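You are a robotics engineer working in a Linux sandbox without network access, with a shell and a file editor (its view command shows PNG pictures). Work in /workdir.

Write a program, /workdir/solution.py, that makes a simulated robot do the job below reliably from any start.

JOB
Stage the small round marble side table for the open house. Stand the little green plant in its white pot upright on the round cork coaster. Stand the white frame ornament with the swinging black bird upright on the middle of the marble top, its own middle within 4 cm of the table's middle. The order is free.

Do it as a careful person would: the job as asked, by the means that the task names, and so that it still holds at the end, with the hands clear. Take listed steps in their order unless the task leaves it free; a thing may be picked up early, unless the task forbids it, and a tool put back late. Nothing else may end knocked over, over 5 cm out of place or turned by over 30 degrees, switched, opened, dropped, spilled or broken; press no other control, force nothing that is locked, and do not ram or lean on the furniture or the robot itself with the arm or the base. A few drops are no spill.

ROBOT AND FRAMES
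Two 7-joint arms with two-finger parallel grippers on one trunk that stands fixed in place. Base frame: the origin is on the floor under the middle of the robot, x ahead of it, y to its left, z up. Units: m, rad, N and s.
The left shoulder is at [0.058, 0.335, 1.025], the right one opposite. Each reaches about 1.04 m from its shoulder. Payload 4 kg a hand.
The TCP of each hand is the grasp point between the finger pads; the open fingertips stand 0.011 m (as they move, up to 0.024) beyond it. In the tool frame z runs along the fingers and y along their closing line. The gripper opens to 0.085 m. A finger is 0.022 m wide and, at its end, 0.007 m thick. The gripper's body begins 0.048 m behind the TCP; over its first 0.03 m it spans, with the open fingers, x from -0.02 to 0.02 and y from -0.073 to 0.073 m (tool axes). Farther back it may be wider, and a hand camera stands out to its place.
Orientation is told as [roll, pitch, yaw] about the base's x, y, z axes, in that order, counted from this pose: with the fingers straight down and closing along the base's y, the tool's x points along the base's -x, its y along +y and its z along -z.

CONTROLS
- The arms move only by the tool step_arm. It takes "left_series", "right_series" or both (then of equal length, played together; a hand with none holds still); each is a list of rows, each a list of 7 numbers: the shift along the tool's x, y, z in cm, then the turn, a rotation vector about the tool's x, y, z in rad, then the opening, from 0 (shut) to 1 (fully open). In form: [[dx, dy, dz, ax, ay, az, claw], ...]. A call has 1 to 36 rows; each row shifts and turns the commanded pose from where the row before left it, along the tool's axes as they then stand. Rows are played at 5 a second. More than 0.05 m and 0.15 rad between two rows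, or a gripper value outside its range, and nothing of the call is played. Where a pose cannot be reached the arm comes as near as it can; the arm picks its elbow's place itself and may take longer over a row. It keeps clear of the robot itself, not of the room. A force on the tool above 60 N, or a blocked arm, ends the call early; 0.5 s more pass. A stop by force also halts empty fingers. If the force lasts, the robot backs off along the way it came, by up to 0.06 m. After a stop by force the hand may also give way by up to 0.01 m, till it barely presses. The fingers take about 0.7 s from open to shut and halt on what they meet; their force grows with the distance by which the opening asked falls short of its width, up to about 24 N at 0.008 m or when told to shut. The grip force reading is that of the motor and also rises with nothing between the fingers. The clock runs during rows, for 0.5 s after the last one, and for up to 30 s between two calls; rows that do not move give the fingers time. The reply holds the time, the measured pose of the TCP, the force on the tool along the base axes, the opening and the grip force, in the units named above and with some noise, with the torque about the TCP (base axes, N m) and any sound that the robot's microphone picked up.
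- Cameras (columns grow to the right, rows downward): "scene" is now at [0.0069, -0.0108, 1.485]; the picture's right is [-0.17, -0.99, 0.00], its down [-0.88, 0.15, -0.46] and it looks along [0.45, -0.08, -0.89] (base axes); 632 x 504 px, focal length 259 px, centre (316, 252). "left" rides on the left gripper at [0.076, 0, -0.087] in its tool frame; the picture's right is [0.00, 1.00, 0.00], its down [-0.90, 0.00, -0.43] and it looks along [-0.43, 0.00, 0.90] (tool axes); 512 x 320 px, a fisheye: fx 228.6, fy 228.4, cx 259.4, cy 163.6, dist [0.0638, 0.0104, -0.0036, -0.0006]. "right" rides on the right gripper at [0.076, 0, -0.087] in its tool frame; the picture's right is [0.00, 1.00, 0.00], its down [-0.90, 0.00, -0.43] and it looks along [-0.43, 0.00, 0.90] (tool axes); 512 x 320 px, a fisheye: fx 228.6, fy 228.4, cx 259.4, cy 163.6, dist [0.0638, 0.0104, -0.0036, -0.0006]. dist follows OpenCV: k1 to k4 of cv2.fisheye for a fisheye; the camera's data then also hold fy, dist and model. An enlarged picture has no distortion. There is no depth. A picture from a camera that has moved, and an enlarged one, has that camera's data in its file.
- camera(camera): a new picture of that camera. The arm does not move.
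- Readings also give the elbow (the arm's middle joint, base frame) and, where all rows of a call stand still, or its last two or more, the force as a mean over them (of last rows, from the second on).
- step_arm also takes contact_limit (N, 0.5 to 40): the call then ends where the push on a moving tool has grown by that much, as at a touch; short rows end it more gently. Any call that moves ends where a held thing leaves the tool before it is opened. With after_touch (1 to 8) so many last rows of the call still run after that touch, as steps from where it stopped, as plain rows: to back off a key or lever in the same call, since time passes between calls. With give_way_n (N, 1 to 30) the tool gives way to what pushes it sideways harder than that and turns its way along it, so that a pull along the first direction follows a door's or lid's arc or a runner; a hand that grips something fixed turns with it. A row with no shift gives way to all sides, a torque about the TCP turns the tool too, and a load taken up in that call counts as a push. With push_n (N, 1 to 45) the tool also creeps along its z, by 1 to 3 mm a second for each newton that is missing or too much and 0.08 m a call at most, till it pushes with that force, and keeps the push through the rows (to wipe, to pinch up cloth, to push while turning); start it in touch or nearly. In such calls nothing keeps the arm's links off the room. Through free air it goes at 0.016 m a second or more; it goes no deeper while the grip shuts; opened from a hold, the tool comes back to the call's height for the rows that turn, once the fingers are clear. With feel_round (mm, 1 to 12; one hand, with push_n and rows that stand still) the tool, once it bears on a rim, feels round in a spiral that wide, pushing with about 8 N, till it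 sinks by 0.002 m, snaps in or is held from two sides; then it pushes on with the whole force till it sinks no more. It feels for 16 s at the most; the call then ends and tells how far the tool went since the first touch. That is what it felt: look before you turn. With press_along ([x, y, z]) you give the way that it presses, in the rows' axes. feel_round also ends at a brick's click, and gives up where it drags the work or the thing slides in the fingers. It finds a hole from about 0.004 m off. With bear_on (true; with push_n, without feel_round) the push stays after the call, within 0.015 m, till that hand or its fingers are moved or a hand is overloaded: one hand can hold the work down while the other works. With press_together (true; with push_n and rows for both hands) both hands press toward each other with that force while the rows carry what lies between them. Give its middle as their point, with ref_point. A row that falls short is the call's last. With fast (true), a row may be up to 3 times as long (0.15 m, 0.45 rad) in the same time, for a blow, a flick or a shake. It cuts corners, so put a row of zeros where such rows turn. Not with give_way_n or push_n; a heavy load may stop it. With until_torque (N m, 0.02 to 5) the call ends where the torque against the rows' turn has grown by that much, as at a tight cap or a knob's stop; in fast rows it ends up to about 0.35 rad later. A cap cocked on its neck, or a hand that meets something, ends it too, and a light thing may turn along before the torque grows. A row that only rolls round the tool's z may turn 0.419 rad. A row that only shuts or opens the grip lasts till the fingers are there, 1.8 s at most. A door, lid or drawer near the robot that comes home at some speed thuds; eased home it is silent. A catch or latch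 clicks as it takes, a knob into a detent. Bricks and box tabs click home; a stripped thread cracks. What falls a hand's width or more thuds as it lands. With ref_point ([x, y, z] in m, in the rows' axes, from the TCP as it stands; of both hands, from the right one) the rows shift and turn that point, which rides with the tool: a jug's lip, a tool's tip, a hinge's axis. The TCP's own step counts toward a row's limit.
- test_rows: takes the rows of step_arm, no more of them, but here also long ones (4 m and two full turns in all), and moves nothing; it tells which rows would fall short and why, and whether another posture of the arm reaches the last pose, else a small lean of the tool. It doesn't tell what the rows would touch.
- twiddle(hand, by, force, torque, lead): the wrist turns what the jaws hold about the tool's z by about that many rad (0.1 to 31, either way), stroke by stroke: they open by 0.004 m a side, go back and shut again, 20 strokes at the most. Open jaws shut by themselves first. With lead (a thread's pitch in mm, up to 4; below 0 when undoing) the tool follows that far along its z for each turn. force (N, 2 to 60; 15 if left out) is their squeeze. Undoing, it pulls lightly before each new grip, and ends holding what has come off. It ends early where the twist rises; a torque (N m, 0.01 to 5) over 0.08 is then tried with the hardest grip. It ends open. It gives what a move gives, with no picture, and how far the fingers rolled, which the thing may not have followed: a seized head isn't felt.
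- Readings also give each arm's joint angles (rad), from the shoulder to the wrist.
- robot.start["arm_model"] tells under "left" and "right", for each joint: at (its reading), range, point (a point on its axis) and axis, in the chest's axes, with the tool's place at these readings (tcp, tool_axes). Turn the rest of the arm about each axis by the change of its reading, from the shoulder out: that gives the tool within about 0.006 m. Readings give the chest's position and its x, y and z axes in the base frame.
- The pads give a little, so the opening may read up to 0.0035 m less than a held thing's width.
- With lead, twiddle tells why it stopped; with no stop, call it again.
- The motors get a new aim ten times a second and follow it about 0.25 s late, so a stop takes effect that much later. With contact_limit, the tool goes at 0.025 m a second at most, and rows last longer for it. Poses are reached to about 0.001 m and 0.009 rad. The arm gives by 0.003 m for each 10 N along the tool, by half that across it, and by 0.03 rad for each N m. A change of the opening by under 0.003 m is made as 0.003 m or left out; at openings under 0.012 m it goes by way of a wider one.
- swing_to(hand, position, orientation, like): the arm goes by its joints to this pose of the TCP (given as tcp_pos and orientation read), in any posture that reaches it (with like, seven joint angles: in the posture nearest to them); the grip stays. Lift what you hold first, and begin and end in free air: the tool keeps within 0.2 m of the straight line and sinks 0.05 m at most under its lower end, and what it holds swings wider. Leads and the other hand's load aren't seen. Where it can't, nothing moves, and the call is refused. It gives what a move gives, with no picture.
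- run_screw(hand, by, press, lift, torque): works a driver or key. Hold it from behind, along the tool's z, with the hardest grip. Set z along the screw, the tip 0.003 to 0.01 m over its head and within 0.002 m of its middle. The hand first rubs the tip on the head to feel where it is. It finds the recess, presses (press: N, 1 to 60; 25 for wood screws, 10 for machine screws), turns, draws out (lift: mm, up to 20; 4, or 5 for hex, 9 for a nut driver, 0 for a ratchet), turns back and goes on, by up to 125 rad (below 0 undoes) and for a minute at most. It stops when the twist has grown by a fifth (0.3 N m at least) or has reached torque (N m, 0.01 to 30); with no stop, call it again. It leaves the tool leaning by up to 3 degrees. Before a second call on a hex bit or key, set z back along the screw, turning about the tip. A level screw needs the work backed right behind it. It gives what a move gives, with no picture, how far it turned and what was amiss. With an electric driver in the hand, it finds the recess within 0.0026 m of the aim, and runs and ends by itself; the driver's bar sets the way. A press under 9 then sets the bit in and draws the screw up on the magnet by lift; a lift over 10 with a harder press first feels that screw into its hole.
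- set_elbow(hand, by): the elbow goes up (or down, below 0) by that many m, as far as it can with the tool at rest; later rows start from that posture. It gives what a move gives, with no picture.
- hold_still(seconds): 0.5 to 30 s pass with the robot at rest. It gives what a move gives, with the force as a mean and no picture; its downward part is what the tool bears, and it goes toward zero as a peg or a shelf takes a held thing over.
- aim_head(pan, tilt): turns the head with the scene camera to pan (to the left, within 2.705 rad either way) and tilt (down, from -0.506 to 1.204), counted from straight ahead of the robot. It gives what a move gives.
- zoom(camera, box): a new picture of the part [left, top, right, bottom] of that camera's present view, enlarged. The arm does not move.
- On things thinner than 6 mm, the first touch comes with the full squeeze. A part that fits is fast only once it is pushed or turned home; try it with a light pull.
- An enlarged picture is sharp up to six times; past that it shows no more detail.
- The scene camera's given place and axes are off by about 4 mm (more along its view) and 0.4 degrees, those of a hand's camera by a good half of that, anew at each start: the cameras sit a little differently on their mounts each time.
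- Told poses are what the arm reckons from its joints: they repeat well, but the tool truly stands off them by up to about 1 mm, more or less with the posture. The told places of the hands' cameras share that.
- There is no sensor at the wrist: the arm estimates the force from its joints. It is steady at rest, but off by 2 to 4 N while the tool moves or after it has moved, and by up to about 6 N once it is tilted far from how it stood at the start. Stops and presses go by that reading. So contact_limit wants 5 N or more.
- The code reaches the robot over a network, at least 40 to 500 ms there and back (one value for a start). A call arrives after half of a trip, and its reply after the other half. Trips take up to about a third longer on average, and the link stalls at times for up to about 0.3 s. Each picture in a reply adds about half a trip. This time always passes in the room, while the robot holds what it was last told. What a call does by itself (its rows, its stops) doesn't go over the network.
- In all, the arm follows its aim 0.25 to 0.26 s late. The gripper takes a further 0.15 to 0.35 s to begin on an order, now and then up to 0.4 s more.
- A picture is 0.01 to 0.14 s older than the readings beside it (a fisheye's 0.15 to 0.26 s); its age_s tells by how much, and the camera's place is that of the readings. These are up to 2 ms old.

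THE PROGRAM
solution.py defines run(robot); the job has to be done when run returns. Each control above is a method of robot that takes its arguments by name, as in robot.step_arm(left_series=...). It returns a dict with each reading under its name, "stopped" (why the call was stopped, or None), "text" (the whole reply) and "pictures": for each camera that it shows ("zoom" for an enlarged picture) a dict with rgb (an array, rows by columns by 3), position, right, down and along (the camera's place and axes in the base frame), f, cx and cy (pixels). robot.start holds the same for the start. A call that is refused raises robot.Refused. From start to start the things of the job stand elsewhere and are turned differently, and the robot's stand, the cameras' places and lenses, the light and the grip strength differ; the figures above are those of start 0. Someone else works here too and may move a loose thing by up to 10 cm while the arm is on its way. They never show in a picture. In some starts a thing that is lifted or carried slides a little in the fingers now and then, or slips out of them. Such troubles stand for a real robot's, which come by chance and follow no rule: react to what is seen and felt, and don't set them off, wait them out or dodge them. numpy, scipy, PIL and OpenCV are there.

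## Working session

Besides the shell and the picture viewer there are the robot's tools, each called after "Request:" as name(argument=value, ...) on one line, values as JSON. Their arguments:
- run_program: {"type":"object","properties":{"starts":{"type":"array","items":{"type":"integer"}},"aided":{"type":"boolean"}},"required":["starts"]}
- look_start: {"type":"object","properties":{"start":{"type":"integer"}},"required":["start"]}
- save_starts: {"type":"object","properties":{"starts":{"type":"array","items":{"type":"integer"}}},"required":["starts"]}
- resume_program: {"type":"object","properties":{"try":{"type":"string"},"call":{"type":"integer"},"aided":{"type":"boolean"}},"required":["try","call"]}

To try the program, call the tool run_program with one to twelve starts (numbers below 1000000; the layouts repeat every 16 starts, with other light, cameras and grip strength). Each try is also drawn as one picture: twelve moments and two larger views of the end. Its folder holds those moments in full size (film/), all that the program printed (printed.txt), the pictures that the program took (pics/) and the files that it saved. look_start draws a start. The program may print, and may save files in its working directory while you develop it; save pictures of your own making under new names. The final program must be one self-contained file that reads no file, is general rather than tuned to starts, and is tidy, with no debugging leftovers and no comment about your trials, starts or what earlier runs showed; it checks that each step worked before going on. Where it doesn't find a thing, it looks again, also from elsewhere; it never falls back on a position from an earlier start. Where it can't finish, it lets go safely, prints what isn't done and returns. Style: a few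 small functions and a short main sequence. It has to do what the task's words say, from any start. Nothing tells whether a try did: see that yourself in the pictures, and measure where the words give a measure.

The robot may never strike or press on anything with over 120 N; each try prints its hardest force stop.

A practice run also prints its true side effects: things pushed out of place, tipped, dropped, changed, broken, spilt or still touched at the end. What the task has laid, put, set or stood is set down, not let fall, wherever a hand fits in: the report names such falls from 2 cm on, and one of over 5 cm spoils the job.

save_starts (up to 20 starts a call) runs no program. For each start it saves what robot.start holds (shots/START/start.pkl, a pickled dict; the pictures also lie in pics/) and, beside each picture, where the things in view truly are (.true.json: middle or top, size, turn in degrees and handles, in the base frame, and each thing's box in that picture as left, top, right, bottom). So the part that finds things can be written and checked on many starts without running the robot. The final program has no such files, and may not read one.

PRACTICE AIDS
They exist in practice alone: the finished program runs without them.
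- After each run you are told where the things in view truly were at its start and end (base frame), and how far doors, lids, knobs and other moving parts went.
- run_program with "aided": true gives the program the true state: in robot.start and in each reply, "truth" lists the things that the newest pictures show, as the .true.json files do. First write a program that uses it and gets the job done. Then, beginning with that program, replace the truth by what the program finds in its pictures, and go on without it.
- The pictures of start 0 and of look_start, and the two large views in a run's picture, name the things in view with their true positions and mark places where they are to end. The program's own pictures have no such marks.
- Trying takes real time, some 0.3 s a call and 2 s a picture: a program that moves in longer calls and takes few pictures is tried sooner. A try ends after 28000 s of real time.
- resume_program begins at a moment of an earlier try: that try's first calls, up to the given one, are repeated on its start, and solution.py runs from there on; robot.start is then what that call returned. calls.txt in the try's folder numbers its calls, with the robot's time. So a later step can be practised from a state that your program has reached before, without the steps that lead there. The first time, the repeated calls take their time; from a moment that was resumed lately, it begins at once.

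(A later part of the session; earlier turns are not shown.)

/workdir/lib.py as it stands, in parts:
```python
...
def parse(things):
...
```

```bash
cd /workdir; ls; wc -l src/* solution.py; cat final.sh build.sh
```

```text
M.npy
R.pkl
__pycache__
a.txt
arm_v.py
b.txt
beads.py
build.sh
carve.npz
carve.py
carve2.py
carve3.py
closeviews.pkl
ds.py
dset.py
dv.py
final.sh
kin.py
lib.py
m.png
mk_ds.py
mont.py
ov.py
pics
plan_only.py
runs
shots
sol_011.py
solution.py
src
src_old
st1.py
st2.py
start0
sv.py
t1.py
t10.py
t11.py
t12.py
t2.py
t3.py
t4.py
t5.py
t5s.py
t6.py
t7.py
t8.py
t9.py
tab.py
tfing.py
tlim.py
tp.py
tp2.py
tp3.py
tp4.py
tp5.py
tp6.py
tp7.py
tplan.py
tplan4.py
tru.py
tsee.py
tspread.py
tspread2.py
tspread3.py
unwrap.py
   126 src/a_head.py
    30 src/b_aided.py
   202 src/b_see.py
   259 src/c_plan.py
   106 src/d_move.py
   114 src/e_aided.py
    20 src/e_arm.py
    25 src/e_arm2.py
    67 src/e_exp.py
    67 src/e_exp2.py
    68 src/e_exp3.py
   252 src/e_main.py
    44 src/e_probe.py
    51 src/e_probe2.py
    16 src/e_probe3.py
    46 src/e_t.py
    54 src/x_debug.py
   929 solution.py
  2476 total
cd /workdir/src; cat a_head.py c_plan.py d_move.py b_see.py e_main.py | grep -vE '^\s*show\(|# DEBUG|callback\(show' > ../solution.py; cd ..
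python - <<'P'
import re
s=open('solution.py').read()
s=re.sub(r'\n+(# -{10,})',r'\n\n\n\1',s).rstrip()+'\n'
open('solution.py','w').write(s)
P
python -m py_compile solution.py && echo final; awk 'length>120' solution.py; wc solution.py
cd /workdir/src; cat a_head.py c_plan.py d_move.py b_see.py e_main.py x_debug.py > ../solution.py; python -m py_compile ../solution.py && echo built
```

```bash
cd /workdir; sed -n 1,480p solution.py
```

```text
"""Stage the marble side table: the plant onto the coaster, the ornament onto the middle.

The pot is wider than the jaws, so both hands cradle it between their half-open fingers.
The ornament is taken by its top bar.  Both are carried just above the marble.
A place on the table is an array (x, y, angle) in the base frame.
"""
from collections import namedtuple
from contextlib import ExitStack, suppress
from copy import copy
from itertools import product

import cv2
import numpy as np
from scipy.ndimage import map_coordinates
from scipy.spatial.transform import Rotation

# The things, in m.
TOP, TABLE_R, TABLE_THICK = 0.53, 0.21, 0.02
COASTER_R, COASTER_H = 0.05, 0.006
POT_R, CROWN = 0.0445, (0.065, 0.123, 0.137)  # the crown's outline as a cylinder: radius, bottom and top
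BEADS = np.array([  # on the stiff strands that hang over the pot: angle in degrees, radius and height in mm
    [-48, 64, 49], [-47, 64, 69], [-43, 68, 87], [-39, 67, 31], [-38, 68, 57], [-37, 65, 78], [0, 61, 71],
    [1, 56, 49], [1, 58, 90], [14, 59, 75], [15, 61, 60], [15, 58, 89], [53, 62, 73], [54, 57, 28], [56, 58, 46],
    [59, 62, 64], [60, 65, 85], [63, 67, 18], [63, 65, 46], [66, 63, 70], [68, 65, 24], [70, 61, 89],
    [105, 64, 78], [107, 69, 59], [111, 63, 62], [111, 65, 79], [157, 65, 82], [158, 59, 60], [164, 68, 46],
    [165, 63, 83], [168, 66, 68]]) * [np.pi / 180, 0.001, 0.001]
BAR_H, POST = 0.251, 0.076
BASE = np.array([0.085, 0.032])
MIDDLE_LIMIT = 0.04
GOALS = {"plant": "coaster", "ornament": "table"}
MOST_STEPS = 16
# The armchair's armrest next to the table, as a sloping rod counted from the marble's middle.
ARMREST, ARMREST_R = np.array([[-0.14, -0.366, -0.024], [0.3, -0.18, 0.115]]), 0.062

# The robot.
HANDS = {"left": 1, "right": -1}
UP = np.array([0.0, 0.0, 1.0])
FINGERS_DOWN = np.diag([-1.0, 1.0, -1.0])
JAWS, WRIST, REACH_NEAR, REACH_FAR = 0.085, 0.31, 0.255, 0.723
SIDE_POSTURE = [-0.5, 1.2, -0.6, 1.8, 0.8, -0.8, 1.6]
TOP_POSTURE = [-0.2, 0.8, -0.7, 1.4, 0.55, 1.1, -0.7]
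HAND_BALLS = np.array(  # x, y, z in the tool frame, radius
    [[0, y * s, z, r] for s in (1, -1) for y, z, r in
     [(0.037, 0.005, 0.015), (0.046, -0.03, 0.02), (0.049, -0.062, 0.02)]]
    + [[0, 0, -z, 0.046] for z in (0.11, 0.16, 0.21, 0.26, WRIST)]
    + [[0.076, 0, -0.095, 0.03], [0.055, 0, -0.17, 0.045]])

# The holds.
CARRY_SPREADS, SHIFT_SPREADS, PITCH = np.radians([84, 78, 72, 66]), np.radians([78, 72, 66, 60]), np.radians(30)
CRADLE_ANGLES = np.radians(np.arange(-48, 41, 2))
CARRY_CLAWS, SHIFT_CLAWS = (0.8, 0.75, 0.7), (0.8, 0.7, 0.55, 0.35)
TIP_H, CRADLE_PLAY, CRADLE_FORCE, STRAND_ROOM = 0.017, 0.01, 20, 0.004
SPRING_BACK = 0.005  # the pot comes this far toward the robot as the press is taken off
STAND_OFF, DESCENT = 0.045, (0.26, 0.19, 0.13, 0.06, 0.0)
HOVER, TRAVEL_Z = (0.1, 0.045, 0.0), 0.95
PLANT_LIFT, ORNAMENT_LIFT = 0.018, 0.013

# The looks.
HEAD_SEARCH = ((0.0, 1.0), (0.0, 0.8), (0.6, 0.9), (-0.6, 0.9))
LOOKOUTS = ((np.radians(78), 0.33), (np.radians(64), 0.39))  # half the angle between the hands, and their height
FLAT_STEPS, SEEN_WELL = (0.004, 0.004, 0), 1.0

Cradle = namedtuple("Cradle", "spread left right")  # half the angle between the hands, and their claws


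class Trouble(Exception):
    """A step did not work; the hands are to let go and the job is to be looked at anew."""


# ---------------------------------------------------------------- geometry

def unit(v):
    return v / np.linalg.norm(v, axis=-1, keepdims=True)


def heading(angle):
    return np.stack([np.cos(angle), np.sin(angle), np.zeros_like(angle)], -1)


def on_table(place, height=0.0):
    return np.asarray(place)[..., :3] * [1, 1, 0] + (TOP + height) * UP


def apart(a, b):
    return np.linalg.norm(a[..., :2] - b[..., :2], axis=-1)


def ground(place, coaster):
    """The height of what a pot at this place stands on."""
    return COASTER_H * (apart(place, coaster) < COASTER_R + POT_R / 2)


def turned(place, points):
    """Points (m, 3) of a thing's own frame, for the thing standing at places (..., 3)."""
    angle = place[..., 2, None]
    return (on_table(place)[..., None, :] + points[:, :1] * heading(angle)
            + points[:, 1:2] * heading(angle + np.pi / 2) + points[:, 2:3] * UP)


def tool_axes(z, x):
    z = unit(z)
    x = unit(x - z * (x @ z))
    return np.column_stack([x, np.cross(z, x), z])


def pose_at(place, grip):
    """The tool's pose for a grip that is given in the frame of the thing at that place."""
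    position, axes = grip
    return turned(place, position[None])[0], Rotation.from_rotvec(place[2] * UP).as_matrix() @ axes


def gripped_place(pose, grip):
    """The place of a thing that the tool, at this pose, has in that grip."""
    turn = pose[1] @ grip[1].T
    return np.array([*(pose[0] - turn @ grip[0])[:2], np.arctan2(turn[1, 0], turn[0, 0])])


def grid(*axes):
    return np.stack(np.meshgrid(*axes, indexing="ij"), -1).reshape(-1, len(axes))


def round_axis(points):
    """Points given by angle, radius and height, as x, y and z."""
    return points[:, 1:2] * heading(points[:, 0]) + points[:, 2:] * UP


# ---------------------------------------------------------------- planning

def shoulder(hand):
    return np.array([0.058, 0.335 * HANDS[hand], 1.025])


def fingertip(claw):
    """Where the inner face of a fingertip ends when it bears on the pot, as y and z in the tool frame."""
    return 0.0425 * claw + 0.002, 0.024 - 0.013 * claw ** 2


def cradle_grip(hand, cradle, back=0.0, rise=0.0, play=CRADLE_PLAY):
    """One hand's pose at the pot; the place's angle is the direction midway between the hands."""
    way, pitch = heading(-HANDS[hand] * cradle.spread), PITCH + rise
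    axes = tool_axes(way * np.cos(pitch) - UP * np.sin(pitch), UP)
    half, length = fingertip(getattr(cradle, hand))
    depth = np.sqrt(max(POT_R ** 2 - half ** 2, 0)) + 0.0055
    return [0, play * HANDS[hand], TIP_H + rise] - depth * way - (length + back) * axes[:, 2], axes


def tips_pass(cradle):
    """Whether the two fingers on the robot's side of the pot stay well apart."""
    return 2 * cradle.spread - np.arcsin(fingertip(np.array(cradle[1:]))[0] / POT_R).sum() > np.radians(31)


def bar_grip(hand, ornament, lean):
    """The pose on the top bar, leaning away from the shoulder, with the camera on the far side."""
    dx, dy, _ = on_table(ornament) - shoulder(hand)
    away = heading(np.arctan2(dy, dx) - ornament[2])
    z = away * np.sin(lean) - UP * np.cos(lean)
    return BAR_H * UP, tool_axes(z, np.array([np.copysign(1.0, away[0]), 0, 0]))


def frame_distance(points, ornament):
    """Distance of points from the upright sheet that the ornament's frame spans."""
    d = points - on_table(ornament)
    along = np.abs((d * heading(ornament[..., 2])).sum(-1))
    across = (d * heading(ornament[..., 2] + np.pi / 2)).sum(-1)
    return np.sqrt(np.maximum(along - POST, 0) ** 2 + across ** 2 + np.maximum(d[..., 2] - BAR_H, 0) ** 2)


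def armrest_distance(points, table):
    d, axis = points - on_table(table) - ARMREST[0], unit(ARMREST[1] - ARMREST[0])
    off = np.linalg.norm(np.cross(d, axis), axis=-1) - ARMREST_R
    return np.hypot(np.maximum(off, 0), np.minimum(d @ axis, 0))


def reach_room(places, hand, grip):
    """How far the wrist is from both ends of the arm's reach and from the robot's own trunk."""
    wrist = turned(places, (grip[0] - WRIST * grip[1][:, 2])[None])[..., 0, :]
    reach = np.linalg.norm(wrist - shoulder(hand), axis=-1)
    return np.minimum.reduce([REACH_FAR - reach, reach - REACH_NEAR, wrist[..., 0] - 0.19])


def cradle_room(places, table, ornament, *stance):
    """The least clearance of the two hands round a pot at these places."""
    rooms = []
    for hand in HANDS:
        position, axes = grip = cradle_grip(hand, *stance)
        balls = turned(places, position + HAND_BALLS[:, :3] @ axes.T)
        room = np.minimum(frame_distance(balls, ornament) - 0.015, armrest_distance(balls, table) + 0.005)
        rooms += [(room - HAND_BALLS[:, 3]).min(-1), reach_room(places, hand, grip)]
    return np.min(np.broadcast_arrays(*rooms), axis=0)


def landing_room(places, table, ornament, cradle):
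    """The same for the hands' whole way down to a pot, which is also their way back up."""
    stances = [(0, 0)] + [(STAND_OFF, rise) for rise in DESCENT]
    return np.minimum.reduce([cradle_room(places, table, ornament, cradle, *stance) for stance in stances])


def strand_room(places, plant, cradle):
    """The least clearance between the four fingers on the pot and the plant's strands."""
    ends = turned(plant, round_axis(BEADS[BEADS[:, 2] < 0.065] - [0, 0, 0.003]))
    points = []
    for hand, play in product(HANDS, (-0.004, CRADLE_PLAY)):
        position, axes = cradle_grip(hand, cradle, play=play)
        half, length = fingertip(getattr(cradle, hand))
        finger = grid([-0.007, 0.007], [0.004 + half, -0.004 - half], length - np.arange(0.004, 0.045, 0.005))
        points.append(position + finger @ axes.T)
    points = turned(places, np.concatenate(points))[..., None, :]
    return np.hypot(apart(points, ends), np.maximum(ends[:, 2] - points[..., 2], 0)).min((-1, -2)) - 0.008


def plant_gap(plant, ornament):
    """Clearance between the ornament and the plant or its coaster."""
    return frame_distance(on_table(plant), ornament) - BASE[1] - COASTER_R


def base_room(places, table):
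    """How far the corners of the ornament's base lie inside the table's rim."""
    corners = turned(places, grid([-1, 1], [-1, 1], [0]) * [*BASE, 0])
    return TABLE_R - apart(corners, table).max(-1)


def strain(room):
    return 30 * np.maximum(1 - room / 0.03, 0) ** 2


def best_path(start, vias, goals, goal_cost, room_of):
    """The cheapest two-leg path to a goal, as its cost and its three corners; tight places cost more."""
    def legs(ends):
        span = vias[:, None] - ends
        places = ends + np.linspace(0, 1, 9)[:, None, None, None] * span
        return np.linalg.norm(span * [1, 1, 0.1], axis=-1) * (1 + strain(room_of(places)).mean(0))

    few = np.argsort(goal_cost)[:12]
    vias = np.concatenate([vias, (start + goals[few]) / 2])
    cost = legs(start[None]) + legs(goals[few]) + goal_cost[few]
    via, goal = np.unravel_index(cost.argmin(), cost.shape)
    return cost.min(), np.array([start, vias[via], goals[few[goal]]])


def along_path(path, step):
    """Places along a path, about that far apart, both ends included."""
    places = [path[:1]]
    for a, b in zip(path, path[1:]):
        n = int(np.ceil(np.linalg.norm((b - a) * [1, 1, 0.1]) / step))
        places.append(np.linspace(a, b, n + 1)[1:])
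    return np.concatenate(places)


def table_places(table, radius, step, angles):
    span = np.arange(-radius, radius + step / 2, step)
    places = grid(table[0] + span, table[1] + span, angles)
    return places[apart(places, table) <= radius + 1e-6]


def plant_path(things, cradle, start):
    """The cradled pot's way onto the coaster: its cost and its corners."""
    table, coaster, ornament = things["table"], things["coaster"], things["ornament"]
    slack = min(plant_gap(start, ornament) - 0.02, plant_gap(coaster, ornament) - 0.02, 0)

    def room(places):
        return np.minimum(cradle_room(places, table, ornament, cradle), plant_gap(places, ornament) - slack)

    goals = grid(coaster[:1], coaster[1:2], start[2] + np.radians(np.arange(-48, 49, 3)))
    goal_cost = 0.1 * strain(landing_room(goals, table, ornament, cradle)) + 0.3 * np.abs(goals[:, 2] - start[2])
    return best_path(start, table_places(table, 0.15, 0.03, CRADLE_ANGLES[8:-8:6]), goals, goal_cost, room)


def best_cradle(things, plant, spread, claws, shift=(0, 0, 0)):
    """The cost, cradle and place of the best hold on the plant from which the hands can also shift it so far."""
    starts = grid(plant[:1], plant[1:2], CRADLE_ANGLES)
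    room = landing_room(np.array([starts, starts + shift]), things["table"], things["ornament"],
                        Cradle(spread, 0.75, 0.75)).min(0)
    cradles = list(filter(tips_pass, (Cradle(spread, *pair) for pair in grid(claws, claws))))
    costs = 0.1 * strain(room) + 20 * (spread - CARRY_SPREADS[1]) ** 2 + [
        0.3 * strain(3 * strand_room(starts, plant, cradle)) + 3.2 - 2 * (cradle.left + cradle.right)
        for cradle in cradles]
    cradle, start = np.unravel_index(costs.argmin(), costs.shape)
    return costs.min(), cradles[cradle], starts[start]


def cheapest(plans):
    return min(plans, key=lambda plan: plan[0])


def plan_carry(things):
    """The cradle and the path that best bring the plant onto the coaster."""
    plans = []
    for spread in CARRY_SPREADS:
        cost, cradle, start = best_cradle(things, things["plant"], spread, CARRY_CLAWS)
        more, path = plant_path(things, cradle, start)
        plans.append((cost + more, cradle, path))
    return cheapest(plans)[1:]


def without_ornament(things):
    return {**things, "ornament": things["table"] + [9, 0, 0]}


def ornament_in_way(things, cradle, path, margin=0.002):
    table, ornament = things["table"], things["ornament"]
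    free = without_ornament(things)["ornament"]
    for room, places in ((cradle_room, along_path(path, 0.01)), (landing_room, path[[0, -1]])):
        rooms = room(places, table, ornament, cradle)
        if np.any((rooms < margin) & (rooms < room(places, table, free, cradle))):
            return True
    gaps = plant_gap(along_path(path, 0.01), ornament)
    return gaps.min() < min(gaps[0], 0) - 0.006 + margin


def is_sound(things, cradle, path):
    return (strand_room(path[0], things["plant"], cradle) > STRAND_ROOM and not ornament_in_way(things, cradle, path)
            and landing_room(path[[0, -1]], things["table"], things["ornament"], cradle).min() > -0.008)


def plan_shift(things):
    """The cradle and the short slide and turn on the marble that best lead to a sound carry, if there are any."""
    plant, coaster, plans = things["plant"], things["coaster"], []

    def hold_cost(place):
        return min(best_cradle(things, place, spread, CARRY_CLAWS[::2])[0] for spread in CARRY_SPREADS)

    before = hold_cost(plant)
    slide = np.clip(apart(plant, coaster) - 0.11, 0, 0.04) * unit((coaster - plant) * [1, 1, 0])
    for share, turn in grid([0, 1], np.radians([-42, -32, -22, -12, 0, 12, 22, 32, 42])):
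        shift = share * slide + turn * UP
        after = hold_cost(plant + shift)
        if after < before - 1 or np.hypot(*shift[:2]) > 0.02:
            for spread in SHIFT_SPREADS:
                cost, cradle, start = best_cradle(things, plant, spread, SHIFT_CLAWS, shift)
                plans.append((cost + 2 * after + 0.3 * share, cradle, np.array([start, start + shift])))
    return next((plan[1:] for plan in sorted(plans, key=lambda plan: plan[0]) if is_sound(things, *plan[1:])), None)


def plan_plant(things):
    """A sound carry, or else a shift that leads toward one; None if the ornament has to make room first."""
    carry = plan_carry(things)
    if is_sound(things, *carry):
        return carry
    return plan_shift(things) or (None if ornament_in_way(things, *carry) else carry)


def ornament_path(things, hand, grip, goals, goal_cost):
    """The held ornament's way to the best of these goals: its cost, its corners and whether it is free."""
    table, start = things["table"], things["ornament"]

    def room(places):
        return np.minimum.reduce([plant_gap(things["plant"], places), plant_gap(things["coaster"], places),
                                  reach_room(places, hand, grip), base_room(places, table) + 0.03])

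    vias = table_places(table, 0.15, 0.03, start[2] + np.radians(np.arange(-90, 91, 30)))
    goal_cost = goal_cost + 0.1 * strain(room(goals)) + 0.05 * np.abs(goals[:, 2] - start[2])
    cost, path = best_path(start, vias, goals, goal_cost + 0.1 * strain(room(start)), room)
    return cost, path, room(along_path(path, 0.01)).min() > min(room(start), 0) - 0.004


def plan_ornament(things, goals):
    """The hand and the grip with which the ornament is best brought to one of these goals."""
    start = things["ornament"]
    hand = min(HANDS, key=lambda h: apart(shoulder(h), start))
    leans = np.radians([0, 15, 30, 45])
    grips = [bar_grip(hand, start, lean) for lean in leans]
    costs, _, free = zip(*(ornament_path(things, hand, grip, *goals) for grip in grips))
    if not any(free):
        raise Trouble("there is no free way for the ornament")
    return hand, grips[np.argmin(np.where(free, costs + 0.15 * leans, np.inf))]


def middle_goals(things):
    turns = things["ornament"][2] + np.radians(np.arange(-100, 101, 4))
    goals = table_places(things["table"], 0.028, 0.0028, turns)
    off = apart(goals, things["table"])
    return goals, 0.1 * strain(MIDDLE_LIMIT - off) + 5 * off


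def parking_goals(things):
    """Places for the ornament, the cheaper the better they leave the plant's way free."""
    table = things["table"]
    goals = table_places(table, 0.18, 0.015, things["ornament"][2] + np.radians(np.arange(-90, 91, 15)))
    goals = goals[base_room(goals, table) > 0.008]
    cradle, path = plan_carry(without_ornament(things))
    way = along_path(path, 0.03)[:, None]
    room = np.minimum(plant_gap(way, goals), cradle_room(way, table, goals[:, None], cradle)).min(0)
    room = np.minimum(room, landing_room(path[[0, -1], None], table, goals[:, None], cradle).min(0))
    return goals, 0.2 * strain(room - 0.01)


# ---------------------------------------------------------------- moving

class Arms:
    """The robot with its newest readings."""

    def __init__(self, robot):
        self.robot, self.now = robot, robot.start
        self.claw = dict.fromkeys(HANDS, 1.0)

    def call(self, control, **arguments):
        try:
            self.now = {**self.now, **getattr(self.robot, control)(**arguments)}
        except self.robot.Refused as refusal:
            raise Trouble(f"{control} was refused: {refusal}") from None
        return self.now["stopped"]

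    def pose(self, hand):
        turn = Rotation.from_euler("xyz", self.now[hand + "_orientation"]).as_matrix()
        return np.array(self.now[hand + "_tcp_pos"]), turn @ FINGERS_DOWN

    def play(self, series, **options):
        """Plays rows of six numbers for each hand; tells why they were stopped, if they were."""
        for i in range(0, len(next(iter(series.values()))), 36):
            rows = {hand + "_series": [[*map(float, row), self.claw[hand]] for row in rows[i:i + 36]]
                    for hand, rows in series.items()}
            stopped = self.call("step_arm", **rows, **options)
            if stopped:
                return stopped
        return None

    def move(self, targets, step=0.03, **options):
        """Moves hands straight toward poses."""
        ends = {hand: (self.pose(hand), target) for hand, target in targets.items()}
        n = 1 + int(max(max(np.linalg.norm(q - p) / step, Rotation.from_matrix(a.T @ b).magnitude() / 0.12)
                        for (p, a), (q, b) in ends.values()))
        series = {}
        for hand, ((p, a), (q, b)) in ends.items():
            turn = Rotation.from_matrix(a.T @ b).as_rotvec() / n
            series[hand] = [[*100 * (q - p) @ a @ Rotation.from_rotvec(i * turn).as_matrix() / n, *turn]
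                            for i in range(n)]
        return self.play(series, **options)

    def is_at(self, hand, pose):
        position, axes = self.pose(hand)
        return np.linalg.norm(position - pose[0]) < 0.006 and Rotation.from_matrix(axes.T @ pose[1]).magnitude() < 0.05

    def go(self, targets, **options):
        """Moves hands straight to poses, and checks that they came there."""
        stopped = self.move(targets, **options)
        for hand, pose in targets.items():
            if not self.is_at(hand, pose):
                raise Trouble(f"the {hand} hand did not reach its place ({stopped or 'out of reach'})")

    def travel(self, hand, pose, like):
        """Takes an empty hand high over the things to a pose, in a posture like the given one."""
        position, axes = self.pose(hand)
        self.move({hand: (position * [1, 1, 0] + TRAVEL_Z * UP, axes)})
        high = pose[0] * [1, 1, 0] + TRAVEL_Z * UP
        angles = Rotation.from_matrix(pose[1] @ FINGERS_DOWN).as_euler("xyz")
        try:
            self.call("swing_to", hand=hand, position=high.tolist(), orientation=angles.tolist(), like=like)
        except Trouble:
            self.go({hand: (high, pose[1])})

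    def set_claws(self, claws):
        self.claw.update(claws)
        self.play({hand: np.zeros((3, 6)) for hand in claws})

    def draw_back(self, hands, distance):
        self.play({hand: np.tile([0, 0, -100 * distance / 6, 0, 0, 0], (6, 1)) for hand in hands})

    def carry(self, hand, steps, **options):
        return self.play({hand: rows_for(steps, self.pose(hand)[1])}, **options)


def rows_for(steps, axes):
    """The rows that move a tool with these axes by steps (dx, dy, dz, turn about the upright)."""
    rows = []
    for *shift, turn in steps:
        rows.append([*100 * np.array(shift) @ axes, *turn * UP @ axes])
        axes = Rotation.from_rotvec(turn * UP).as_matrix() @ axes
    return rows


def rising(height, n):
    return np.tile([0, 0, height / n, 0], (n, 1))


def following(path):
    """The level steps along a path."""
    return np.insert(np.diff(along_path(path, 0.005), axis=0), 2, 0, axis=1)


def go_to_lookouts(arms, table, spread, height):
```

```bash
cd /workdir; sed -n 480,930p solution.py
```

```text
def go_to_lookouts(arms, table, spread, height):
    """Brings the hands to where their cameras overlook the table from both sides."""
    poses = {}
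    for hand, side in HANDS.items():
        way = heading(-side * spread)
        axes = tool_axes(way * np.cos(0.5) - UP * np.sin(0.5), UP)
        poses[hand] = on_table(table, height) - 0.25 * way, axes
        if Rotation.from_matrix(arms.pose(hand)[1].T @ axes).magnitude() > 0.9:
            arms.travel(hand, poses[hand], SIDE_POSTURE)
    arms.move(poses)


# ---------------------------------------------------------------- seeing

class View:
    """A picture and its camera, with maps of what is light and what has the colour of leaves or of cork."""

    def __init__(self, picture, white=0.0, error=0.0):
        self.lens, self.eye = picture, np.array(picture["position"]) - error
        self.axes = np.array([picture[axis] for axis in ("right", "down", "along")])
        colour = np.log(cv2.GaussianBlur(picture["rgb"].astype(np.float32), (0, 0), 0.7) + 6) - white
        self.colours = red, green, self.light = np.moveaxis(colour, -1, 0)
        redness, yellowness = red - green, green - self.light
        self.leaf = np.clip(np.minimum(-redness / 0.08, yellowness / 0.2), 0, 1)
        self.cork = np.exp(-((redness - 0.22) / 0.14) ** 2 - ((yellowness - 0.33) / 0.16) ** 2)

    def pixels(self, points):
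        x, y, z = np.moveaxis((points - self.eye) @ self.axes.T, -1, 0)
        lens = self.lens
        if lens.get("model") == "fisheye":
            angle = np.arctan2(np.hypot(x, y), z)
            scale = angle * np.polyval([*lens["dist"][::-1], 1], angle ** 2) / np.hypot(x, y)
        else:
            scale = 1 / np.maximum(z, 0.001)
        return lens["cx"] + lens["f"] * scale * x, lens["cy"] + lens.get("fy", lens["f"]) * scale * y

    def at(self, image, points):
        """An image's values at these points of the room; not a number outside the picture."""
        return map_coordinates(image, self.pixels(points)[::-1], order=1, cval=np.nan)

    def lowered(self, height):
        """The view in which a thing at that height seems to stand on the marble."""
        view = copy(self)
        view.eye = self.eye - height * UP
        return view

    def box(self, centre, radius):
        """The part of the picture that shows a ball."""
        size = np.array(self.light.shape[::-1])
        half = size * min(self.lens["f"] * radius / np.linalg.norm(centre - self.eye) / size[1], 0.5)
        middle = np.clip(self.pixels(centre), half, size - half)
        return [int(edge) for edge in (*(middle - half), *(middle + half))]


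def evidence(contrasts):
    return np.nan_to_num(np.clip(contrasts, -0.5, 1)).mean(-1)


def outline_fit(view, image, places, radius, low, high):
    """How well an upright cylinder at these places stands out in an image."""
    outward = heading(np.linspace(0, 2 * np.pi, 36, endpoint=False))
    rim = on_table(places)[:, None] + radius * outward
    rim += UP * np.where(((view.eye - rim) * outward).sum(-1, keepdims=True) > 0, low, high)
    side = unit(np.cross(np.cross(UP, outward), view.eye - rim))
    return np.mean([evidence(view.at(image, rim - width * side) - view.at(image, rim + width * side))
                    for width in (0.003, 0.009)], axis=0)


def ridge(view, image, points, way, width):
    """By how much an image is higher at points than to either side of a line through them."""
    side = width * unit(np.cross(way, view.eye - points))
    return view.at(image, points) - np.array([view.at(image, points + side), view.at(image, points - side)])


def table_fit(view, places):
    return outline_fit(view, view.light, places, TABLE_R, -TABLE_THICK, 0)


def coaster_fit(view, places):
    return outline_fit(view, view.cork, places, COASTER_R, 0, COASTER_H)


def crown_fit(view, places):
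    return outline_fit(view, view.leaf, places, *CROWN) * (view.eye[2] > TOP + 0.21)


def strand_fit(view, place, turns):
    """For each turn of a plant near that place, how well the beads on its strands show."""
    shifts = np.linspace(-0.006, 0.006, 5)
    places = place + grid(shifts, shifts, turns)
    beads = turned(places, round_axis(BEADS))
    in_sight = (unit((view.eye - beads) * [1, 1, 0]) * heading(places[:, 2:] + BEADS[:, 0])).sum(-1) > -0.2
    fits = ridge(view, view.leaf, beads, UP, 0.012).mean(0) - (1 - view.at(view.leaf, beads)) / 2
    return np.nansum(fits * in_sight, axis=-1).reshape(-1, len(turns)).max(0)


def ornament_fit(view, places):
    """How well the light rods of the upright frame and the dark bird show."""
    posts = turned(places, grid([-POST, POST], [0], np.linspace(0.03, BAR_H - 0.02, 7)))
    bar = turned(places, grid(np.linspace(-0.06, 0.06, 7), [0], [BAR_H]))
    rods = [ridge(view, view.light, points, way, width).min(0) / 0.3
            for points, way in ((posts, UP), (bar, heading(places[:, 2:]))) for width in (0.008, 0.013)]
    bird = -ridge(view, view.light, turned(places, grid([0], [0], [0.1, 0.11, 0.12])), UP, 0.03).max(0)
    return 0.8 * evidence(np.concatenate(rods, axis=1)) + 0.2 * evidence(bird)


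def best_fit(fit, views, places, steps):
    """The best of these places, improved in ever smaller steps, and its summed fit in the views."""
    for scale in (1, 1, 0.5, 0.25, 0):
        fits = sum(fit(view, places) for view in views)
        best = places[fits.argmax()]
        places = best + scale * grid(*[np.unique([-step, 0, step]) for step in steps])
    return best, fits.max()


class Eyes:
    """Keeps track of where the things are, with the head's camera and those of both hands."""

    def __init__(self, arms):
        self.arms, self.things, self.views = arms, {}, {}
        self.head, self.white, self.error = None, {}, {}

    def view(self, camera, box=None):
        if box:
            self.arms.call("zoom", camera=camera, box=box)
        else:
            self.arms.call("camera", camera=camera)
        picture = self.arms.now["pictures"]["zoom" if box else camera]
        return View(picture, self.white.get(camera, 0.0), self.error.get(camera, 0.0))

    def take_views(self, table):
        self.views = {"scene": self.view("scene", self.head.box(on_table(table, 0.08), 0.31)),
                      **{hand: self.view(hand) for hand in HANDS}}
        return list(self.views.values())

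    def search_table(self):
        places = grid(np.arange(0.3, 1.0, 0.01), np.arange(-0.5, 0.5, 0.01), [0])
        for pan, tilt in HEAD_SEARCH:
            self.arms.call("aim_head", pan=pan, tilt=tilt)
            table, fit = best_fit(table_fit, [self.view("scene")], places, FLAT_STEPS)
            if fit > 0.42:
                return table
            go_to_lookouts(self.arms, np.array([0.5, 0, 0]), *LOOKOUTS[-1])
        raise Trouble("the table is not to be seen")

    def find_table(self):
        """Measures the table with the hands' cameras; the marble then sets the head camera and the colours right."""
        rough = self.search_table()
        go_to_lookouts(self.arms, rough, *LOOKOUTS[0])
        self.arms.call("aim_head", pan=float(np.arctan2(rough[1], rough[0])), tilt=float(np.arctan2(0.9, rough[0])))
        self.head = self.view("scene")
        scene, *hands = self.take_views(rough)
        places = table_places(rough, 0.05, 0.006, [0])
        table, fit = best_fit(table_fit, hands, places, FLAT_STEPS)
        if fit < 0.6:
            raise Trouble("the table is not to be seen from the hands")
        marble = on_table(table_places(table, 0.18, 0.01, [0]))
        self.white = {camera: np.nanmedian([view.at(colour, marble) for colour in view.colours], axis=1)
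                      for camera, view in self.views.items()}
        self.error = {"scene": best_fit(table_fit, [scene], places, FLAT_STEPS)[0] - table}
        self.things["table"] = table

    def follow(self, name, fit, views, places, steps):
        """Takes a thing's new place if it is seen well, or is gone from its old one; tells if it was seen well."""
        place, found = best_fit(fit, views, places, steps)
        gone = name in self.things and sum(fit(view, self.things[name][None])[0] for view in views) < 0.1
        if found > SEEN_WELL or gone and found > SEEN_WELL / 2:
            self.things[name] = place
        return found > SEEN_WELL

    def look(self, held=None):
        """Takes a new look at the things that are not held; returns the names of those that were not seen well."""
        things = self.things
        views = self.take_views(things["table"])

        def places(name, turns):
            return table_places(things["table"], 0.184, 0.008, things.get(name, np.zeros(3))[2] + np.radians(turns))

        seen = {"coaster": self.follow("coaster", coaster_fit, views, places("coaster", [0]), FLAT_STEPS)}
        if held != "ornament":
            seen["ornament"] = self.follow("ornament", ornament_fit, views, places("ornament", range(-90, 90, 6)),
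                                           (0.004, 0.004, 0.05))
        if held != "plant":
            seen["plant"] = self.follow("plant", crown_fit, self.plant_views(), places("plant", [0]), FLAT_STEPS)
        return {name for name, well in seen.items() if not well}

    def plant_views(self):
        known = {"plant", "coaster"} <= self.things.keys()
        height = ground(self.things["plant"], self.things["coaster"]) if known else 0
        return [view.lowered(height) for view in self.views.values()]

    def survey(self):
        """Looks at all things from above, and from elsewhere if one of them is not found."""
        things = self.things
        if "table" not in things:
            self.find_table()
        for lookout in LOOKOUTS:
            go_to_lookouts(self.arms, things["table"], *lookout)
            missing = self.look()
            if missing == {"coaster"} and "coaster" in things and apart(things["plant"], things["coaster"]) < 0.08:
                missing = None
            if not missing:
                turns = np.radians(np.arange(-180, 180, 3))
                fits = sum(strand_fit(view, things["plant"], turns) for view in self.plant_views())
                things["plant"] = things["plant"] + [0, 0, turns[fits.argmax()]]
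                return things
        raise Trouble(f"the {' and the '.join(sorted(missing))} cannot be seen standing on the table")

    def pot_height(self, plant):
        """How high the newest pictures show the held pot, which is known to be near that place."""
        turns = np.radians(np.arange(-9, 10, 3))
        return max(np.arange(-0.003, 0.027, 0.002), key=lambda height: sum(
            strand_fit(view.lowered(height), plant, turns) for view in self.views.values()).max())


# ---------------------------------------------------------------- the plant

def cradle_poses(place, *stance):
    return {hand: pose_at(place, cradle_grip(hand, *stance)) for hand in HANDS}


def cradled_places(arms, cradle):
    """Where each of the two hands has the pot; the two agree if all four fingers lie on it."""
    sprung = Cradle(cradle.spread, *(arms.now[hand + "_gripper_width"] / JAWS - 0.035 for hand in HANDS))
    return np.array([gripped_place(arms.pose(hand), cradle_grip(hand, sprung, play=0)) for hand in HANDS])


def cradle_heights(arms, cradle):
    return np.array([arms.pose(hand)[0][2] - TOP - cradle_grip(hand, cradle)[0][2] for hand in HANDS])


def move_cradle(arms, cradle, steps, height, **options):
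    """Moves the pot by steps while both hands come level at that height."""
    place, series = cradled_places(arms, cradle).mean(0), {}
    poses = cradle_poses(place, cradle)
    for hand, now in zip(HANDS, cradle_heights(arms, cradle)):
        series[hand] = rows_for(steps + rising(height - now, len(steps)), poses[hand][1])
    pot = (place - arms.pose("right")[0]) * [1, 1, 0] @ poses["right"][1]
    if arms.play(series, ref_point=pot.tolist(), **options):
        raise Trouble("the hands lost their hold on the pot")


def has_moved(old, new):
    return apart(old, new) > 0.015 or np.cos(new[2] - old[2]) < np.cos(0.15)


def descend_to_plant(arms, eyes, cradle, path):
    """Brings both hands down beside the pot, with a fresh look at each stage; returns the pot's place."""
    arms.claw.update(left=cradle.left, right=cradle.right)
    things, place, plant = eyes.things, path[0].copy(), eyes.things["plant"]
    for rise in DESCENT:
        guard = {"step": 0.015, "contact_limit": 10} if rise < DESCENT[0] else {}
        arms.go(cradle_poses(place, cradle, STAND_OFF, rise + ground(place, things["coaster"])), **guard)
        eyes.look()
        if has_moved(plant, things["plant"]) or ornament_in_way(things, cradle, path, -0.004):
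            raise Trouble("the things have been moved")
        place[:2] = things["plant"][:2]
    return place


def tighten_cradle(arms, cradle):
    """Narrows the claws on the pot until all four fingers bear on it."""
    for _ in range(3):
        arms.set_claws({hand: arms.claw[hand] - 0.04 for hand in HANDS})
        if min(arms.now[hand + "_grasp_force"] for hand in HANDS) > 11:
            return
    raise Trouble("the hold on the pot is not firm")


def take_pot(arms, cradle, height, firmly):
    move_cradle(arms, cradle, np.zeros((8, 4)), height, push_n=CRADLE_FORCE, press_together=True)
    if firmly:
        tighten_cradle(arms, cradle)
    if apart(*cradled_places(arms, cradle)) > 0.008:
        raise Trouble("the fingers do not lie on the pot")


def carry_plant(arms, eyes, cradle):
    """Lifts the pot and carries it, in short legs, until it is seen to be over the coaster."""
    things, place = eyes.things, cradled_places(arms, cradle).mean(0)
    twist = [0, 0, things["plant"][2] - place[2]]
    lift = PLANT_LIFT
    move_cradle(arms, cradle, np.zeros((6, 4)), lift)
    for _ in range(20):
        eyes.look(held="plant")
        place = cradled_places(arms, cradle).mean(0)
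        things["plant"] = place + twist
        place -= SPRING_BACK * heading(place[2])
        if apart(place, things["coaster"]) < 0.0025:
            return
        _, path = plant_path(things, cradle, place)
        if ornament_in_way(things, cradle, path, -0.004):
            raise Trouble("the ornament is in the plant's way")
        if eyes.pot_height(things["plant"]) > COASTER_H + 0.002:
            move_cradle(arms, cradle, following(path)[:9], lift)
        elif lift < PLANT_LIFT + 0.015:
            lift += 0.006
            move_cradle(arms, cradle, np.zeros((3, 4)), lift)
        else:
            raise Trouble("the pot keeps sliding down between the fingers")
    raise Trouble("the plant did not come over the coaster")


def set_pot_down(arms, eyes, cradle):
    height = ground(cradled_places(arms, cradle).mean(0), eyes.things["coaster"])
    for _ in range(3):
        with suppress(Trouble):
            move_cradle(arms, cradle, np.zeros((6, 4)), height - 0.002)
            return


def free_pot(arms, cradle):
    """Parts the hands little by little, and opens any fingers that are still sprung onto the pot."""
    sprung = []
    for _ in range(10):
        left, right = cradled_places(arms, cradle)
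        across = heading((left[2] + right[2] + np.pi) / 2)
        if sprung:
            arms.set_claws({hand: min(arms.claw[hand] + 0.1, 1.0) for hand in sprung})
        elif (left - right) @ across < 0.012:
            arms.move({hand: (arms.pose(hand)[0] + 0.008 * side * across, arms.pose(hand)[1])
                       for hand, side in HANDS.items()}, step=0.003)
        sprung = [hand for hand in HANDS if arms.now[hand + "_grasp_force"] > 3 and arms.claw[hand] < 1]


def raise_hands(arms):
    """Takes both hands straight up over the things, tipping them forward to spare the elbows."""
    poses = {}
    for hand in HANDS:
        position, axes = arms.pose(hand)
        rise = max(TOP + 0.32 - position[2], 0)
        poses[hand] = position + rise * UP, axes @ Rotation.from_rotvec([0, -rise, 0]).as_matrix()
    arms.move(poses)


def move_plant(arms, eyes, cradle, path):
    """Carries the plant onto the coaster, or only shifts it on the marble if the path ends elsewhere."""
    carried = apart(path[-1], eyes.things["coaster"]) < 0.001
    with ExitStack() as afterwards:
        afterwards.callback(raise_hands, arms)
        place = descend_to_plant(arms, eyes, cradle, path)
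        afterwards.callback(arms.draw_back, HANDS, STAND_OFF)
        height = ground(place, eyes.things["coaster"])
        arms.go(cradle_poses(place, cradle, 0, height), step=0.006, contact_limit=10)
        afterwards.callback(free_pot, arms, cradle)
        afterwards.callback(set_pot_down, arms, eyes, cradle)
        take_pot(arms, cradle, height, firmly=carried)
        if carried:
            carry_plant(arms, eyes, cradle)
        else:
            move_cradle(arms, cradle, following(path), height)


# ---------------------------------------------------------------- the ornament

def over_bar(place, grip, back):
    position, axes = pose_at(place, grip)
    return position - back * axes[:, 2], axes


def holds_bar(arms, hand):
    return 0.006 < arms.now[hand + "_gripper_width"] < 0.018


def descend_to_ornament(arms, eyes, hand, grip):
    """Brings the open fingers astride the top bar, with a fresh look at each stage."""
    place = eyes.things["ornament"]
    for back in HOVER:
        guard = {"step": 0.012, "contact_limit": 8} if back < HOVER[0] else {}
        arms.go({hand: over_bar(place, grip, back)}, **guard)
        eyes.look()
        if has_moved(place, eyes.things["ornament"]):
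            raise Trouble("the ornament has been moved")
        place = eyes.things["ornament"]
    arms.go({hand: over_bar(place, grip, 0)}, step=0.005)


def carry_ornament(arms, eyes, hand, grip, goals_of):
    """Lifts the ornament and carries it to the best of its goals, feeling for its weight after each short leg."""
    unloaded = arms.now[hand + "_contact_force"][2]

    def carry(steps):
        stopped = arms.carry(hand, steps)
        if stopped or not holds_bar(arms, hand) or arms.now[hand + "_contact_force"][2] > unloaded - 2.3:
            raise Trouble("the ornament has slid down in the fingers")

    carry(rising(ORNAMENT_LIFT, 4))
    eyes.look(held="ornament")
    things = {**eyes.things, "ornament": gripped_place(arms.pose(hand), grip)}
    _, path, free = ornament_path(things, hand, grip, *goals_of(things))
    if not free:
        raise Trouble("there is no free way for the ornament")
    steps = following(path)
    for i in range(0, len(steps), 4):
        carry(steps[i:i + 4])


def set_ornament_down(arms, hand):
    arms.carry(hand, rising(TOP + BAR_H - 0.001 - arms.pose(hand)[0][2], 8), contact_limit=7)


def move_ornament(arms, eyes, goals_of):
    hand, grip = plan_ornament(eyes.things, goals_of(eyes.things))
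    arms.claw[hand] = 1.0
    arms.travel(hand, over_bar(eyes.things["ornament"], grip, HOVER[0]), TOP_POSTURE)
    with ExitStack() as afterwards:
        afterwards.callback(arms.draw_back, [hand], 0.06)
        descend_to_ornament(arms, eyes, hand, grip)
        afterwards.callback(arms.set_claws, {hand: 0.8})
        arms.set_claws({hand: 0.25})
        arms.set_claws({hand: 0.0})
        if not holds_bar(arms, hand):
            raise Trouble("the fingers did not catch the bar")
        afterwards.callback(set_ornament_down, arms, hand)
        carry_ornament(arms, eyes, hand, grip, goals_of)


# ---------------------------------------------------------------- the job

def undone(things):
    """The names of the things that are not yet where they belong; a coaster near the middle keeps the ornament off it."""
    limits = {"plant": 0.013,
              "ornament": np.clip(0.132 - apart(things["coaster"], things["table"]), 0.022, MIDDLE_LIMIT - 0.002)}
    return [name for name, goal in GOALS.items() if apart(things[name], things[goal]) > limits[name]]


def take_step(arms, eyes, todo):
    """The plant goes first; the ornament makes room for it if it has to, and then goes to the middle."""
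    if "plant" not in todo:
        move_ornament(arms, eyes, middle_goals)
    elif plan := plan_plant(eyes.things):
        move_plant(arms, eyes, *plan)
    else:
        move_ornament(arms, eyes, parking_goals)


def run(robot):
    arms = Arms(robot)
    eyes, todo = Eyes(arms), list(GOALS)
    for steps_left in range(MOST_STEPS, -1, -1):
        try:
            todo = undone(eyes.survey())
            if not todo or not steps_left:
                break
            take_step(arms, eyes, todo)
        except Trouble as trouble:
            print(f"Looking again: {trouble}.")
    for name, goal in GOALS.items():
        print(f"Not done: the {name} is not seen" if name in todo else f"Done: the {name} stands",
              f"on the middle of the {goal}.")
```

```bash
cd /workdir; python - <<'P'
p='src/e_main.py'
s=open(p).read()
s=s.replace('"""The names of the things that are not yet where they belong; a coaster near the middle keeps the ornament off it."""','"""The things that are not yet in place; a coaster near the table\'s middle keeps the ornament a little off it."""')
open(p,'w').write(s)
P
sh final.sh
python - <<'P'
import ast,re,collections
s=open('/workdir/solution.py').read()
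t=ast.parse(s)
names=set()
for n in ast.walk(t):
    if isinstance(n,(ast.FunctionDef,ast.ClassDef)): names.add(n.name)
    if isinstance(n,ast.Name) and isinstance(n.ctx,ast.Store): names.add(n.id)
    if isinstance(n,(ast.Import,ast.ImportFrom)):
        for a in n.names: names.add(a.asname or a.name)
    if isinstance(n,ast.arg): names.add(n.arg)
for n in sorted(names):
    c=len(re.findall(r'\b'+re.escape(n)+r'\b',s))
    if c<2: print(n,c)
P
```

```text
final
  929  5080 42235 solution.py
run 1
```

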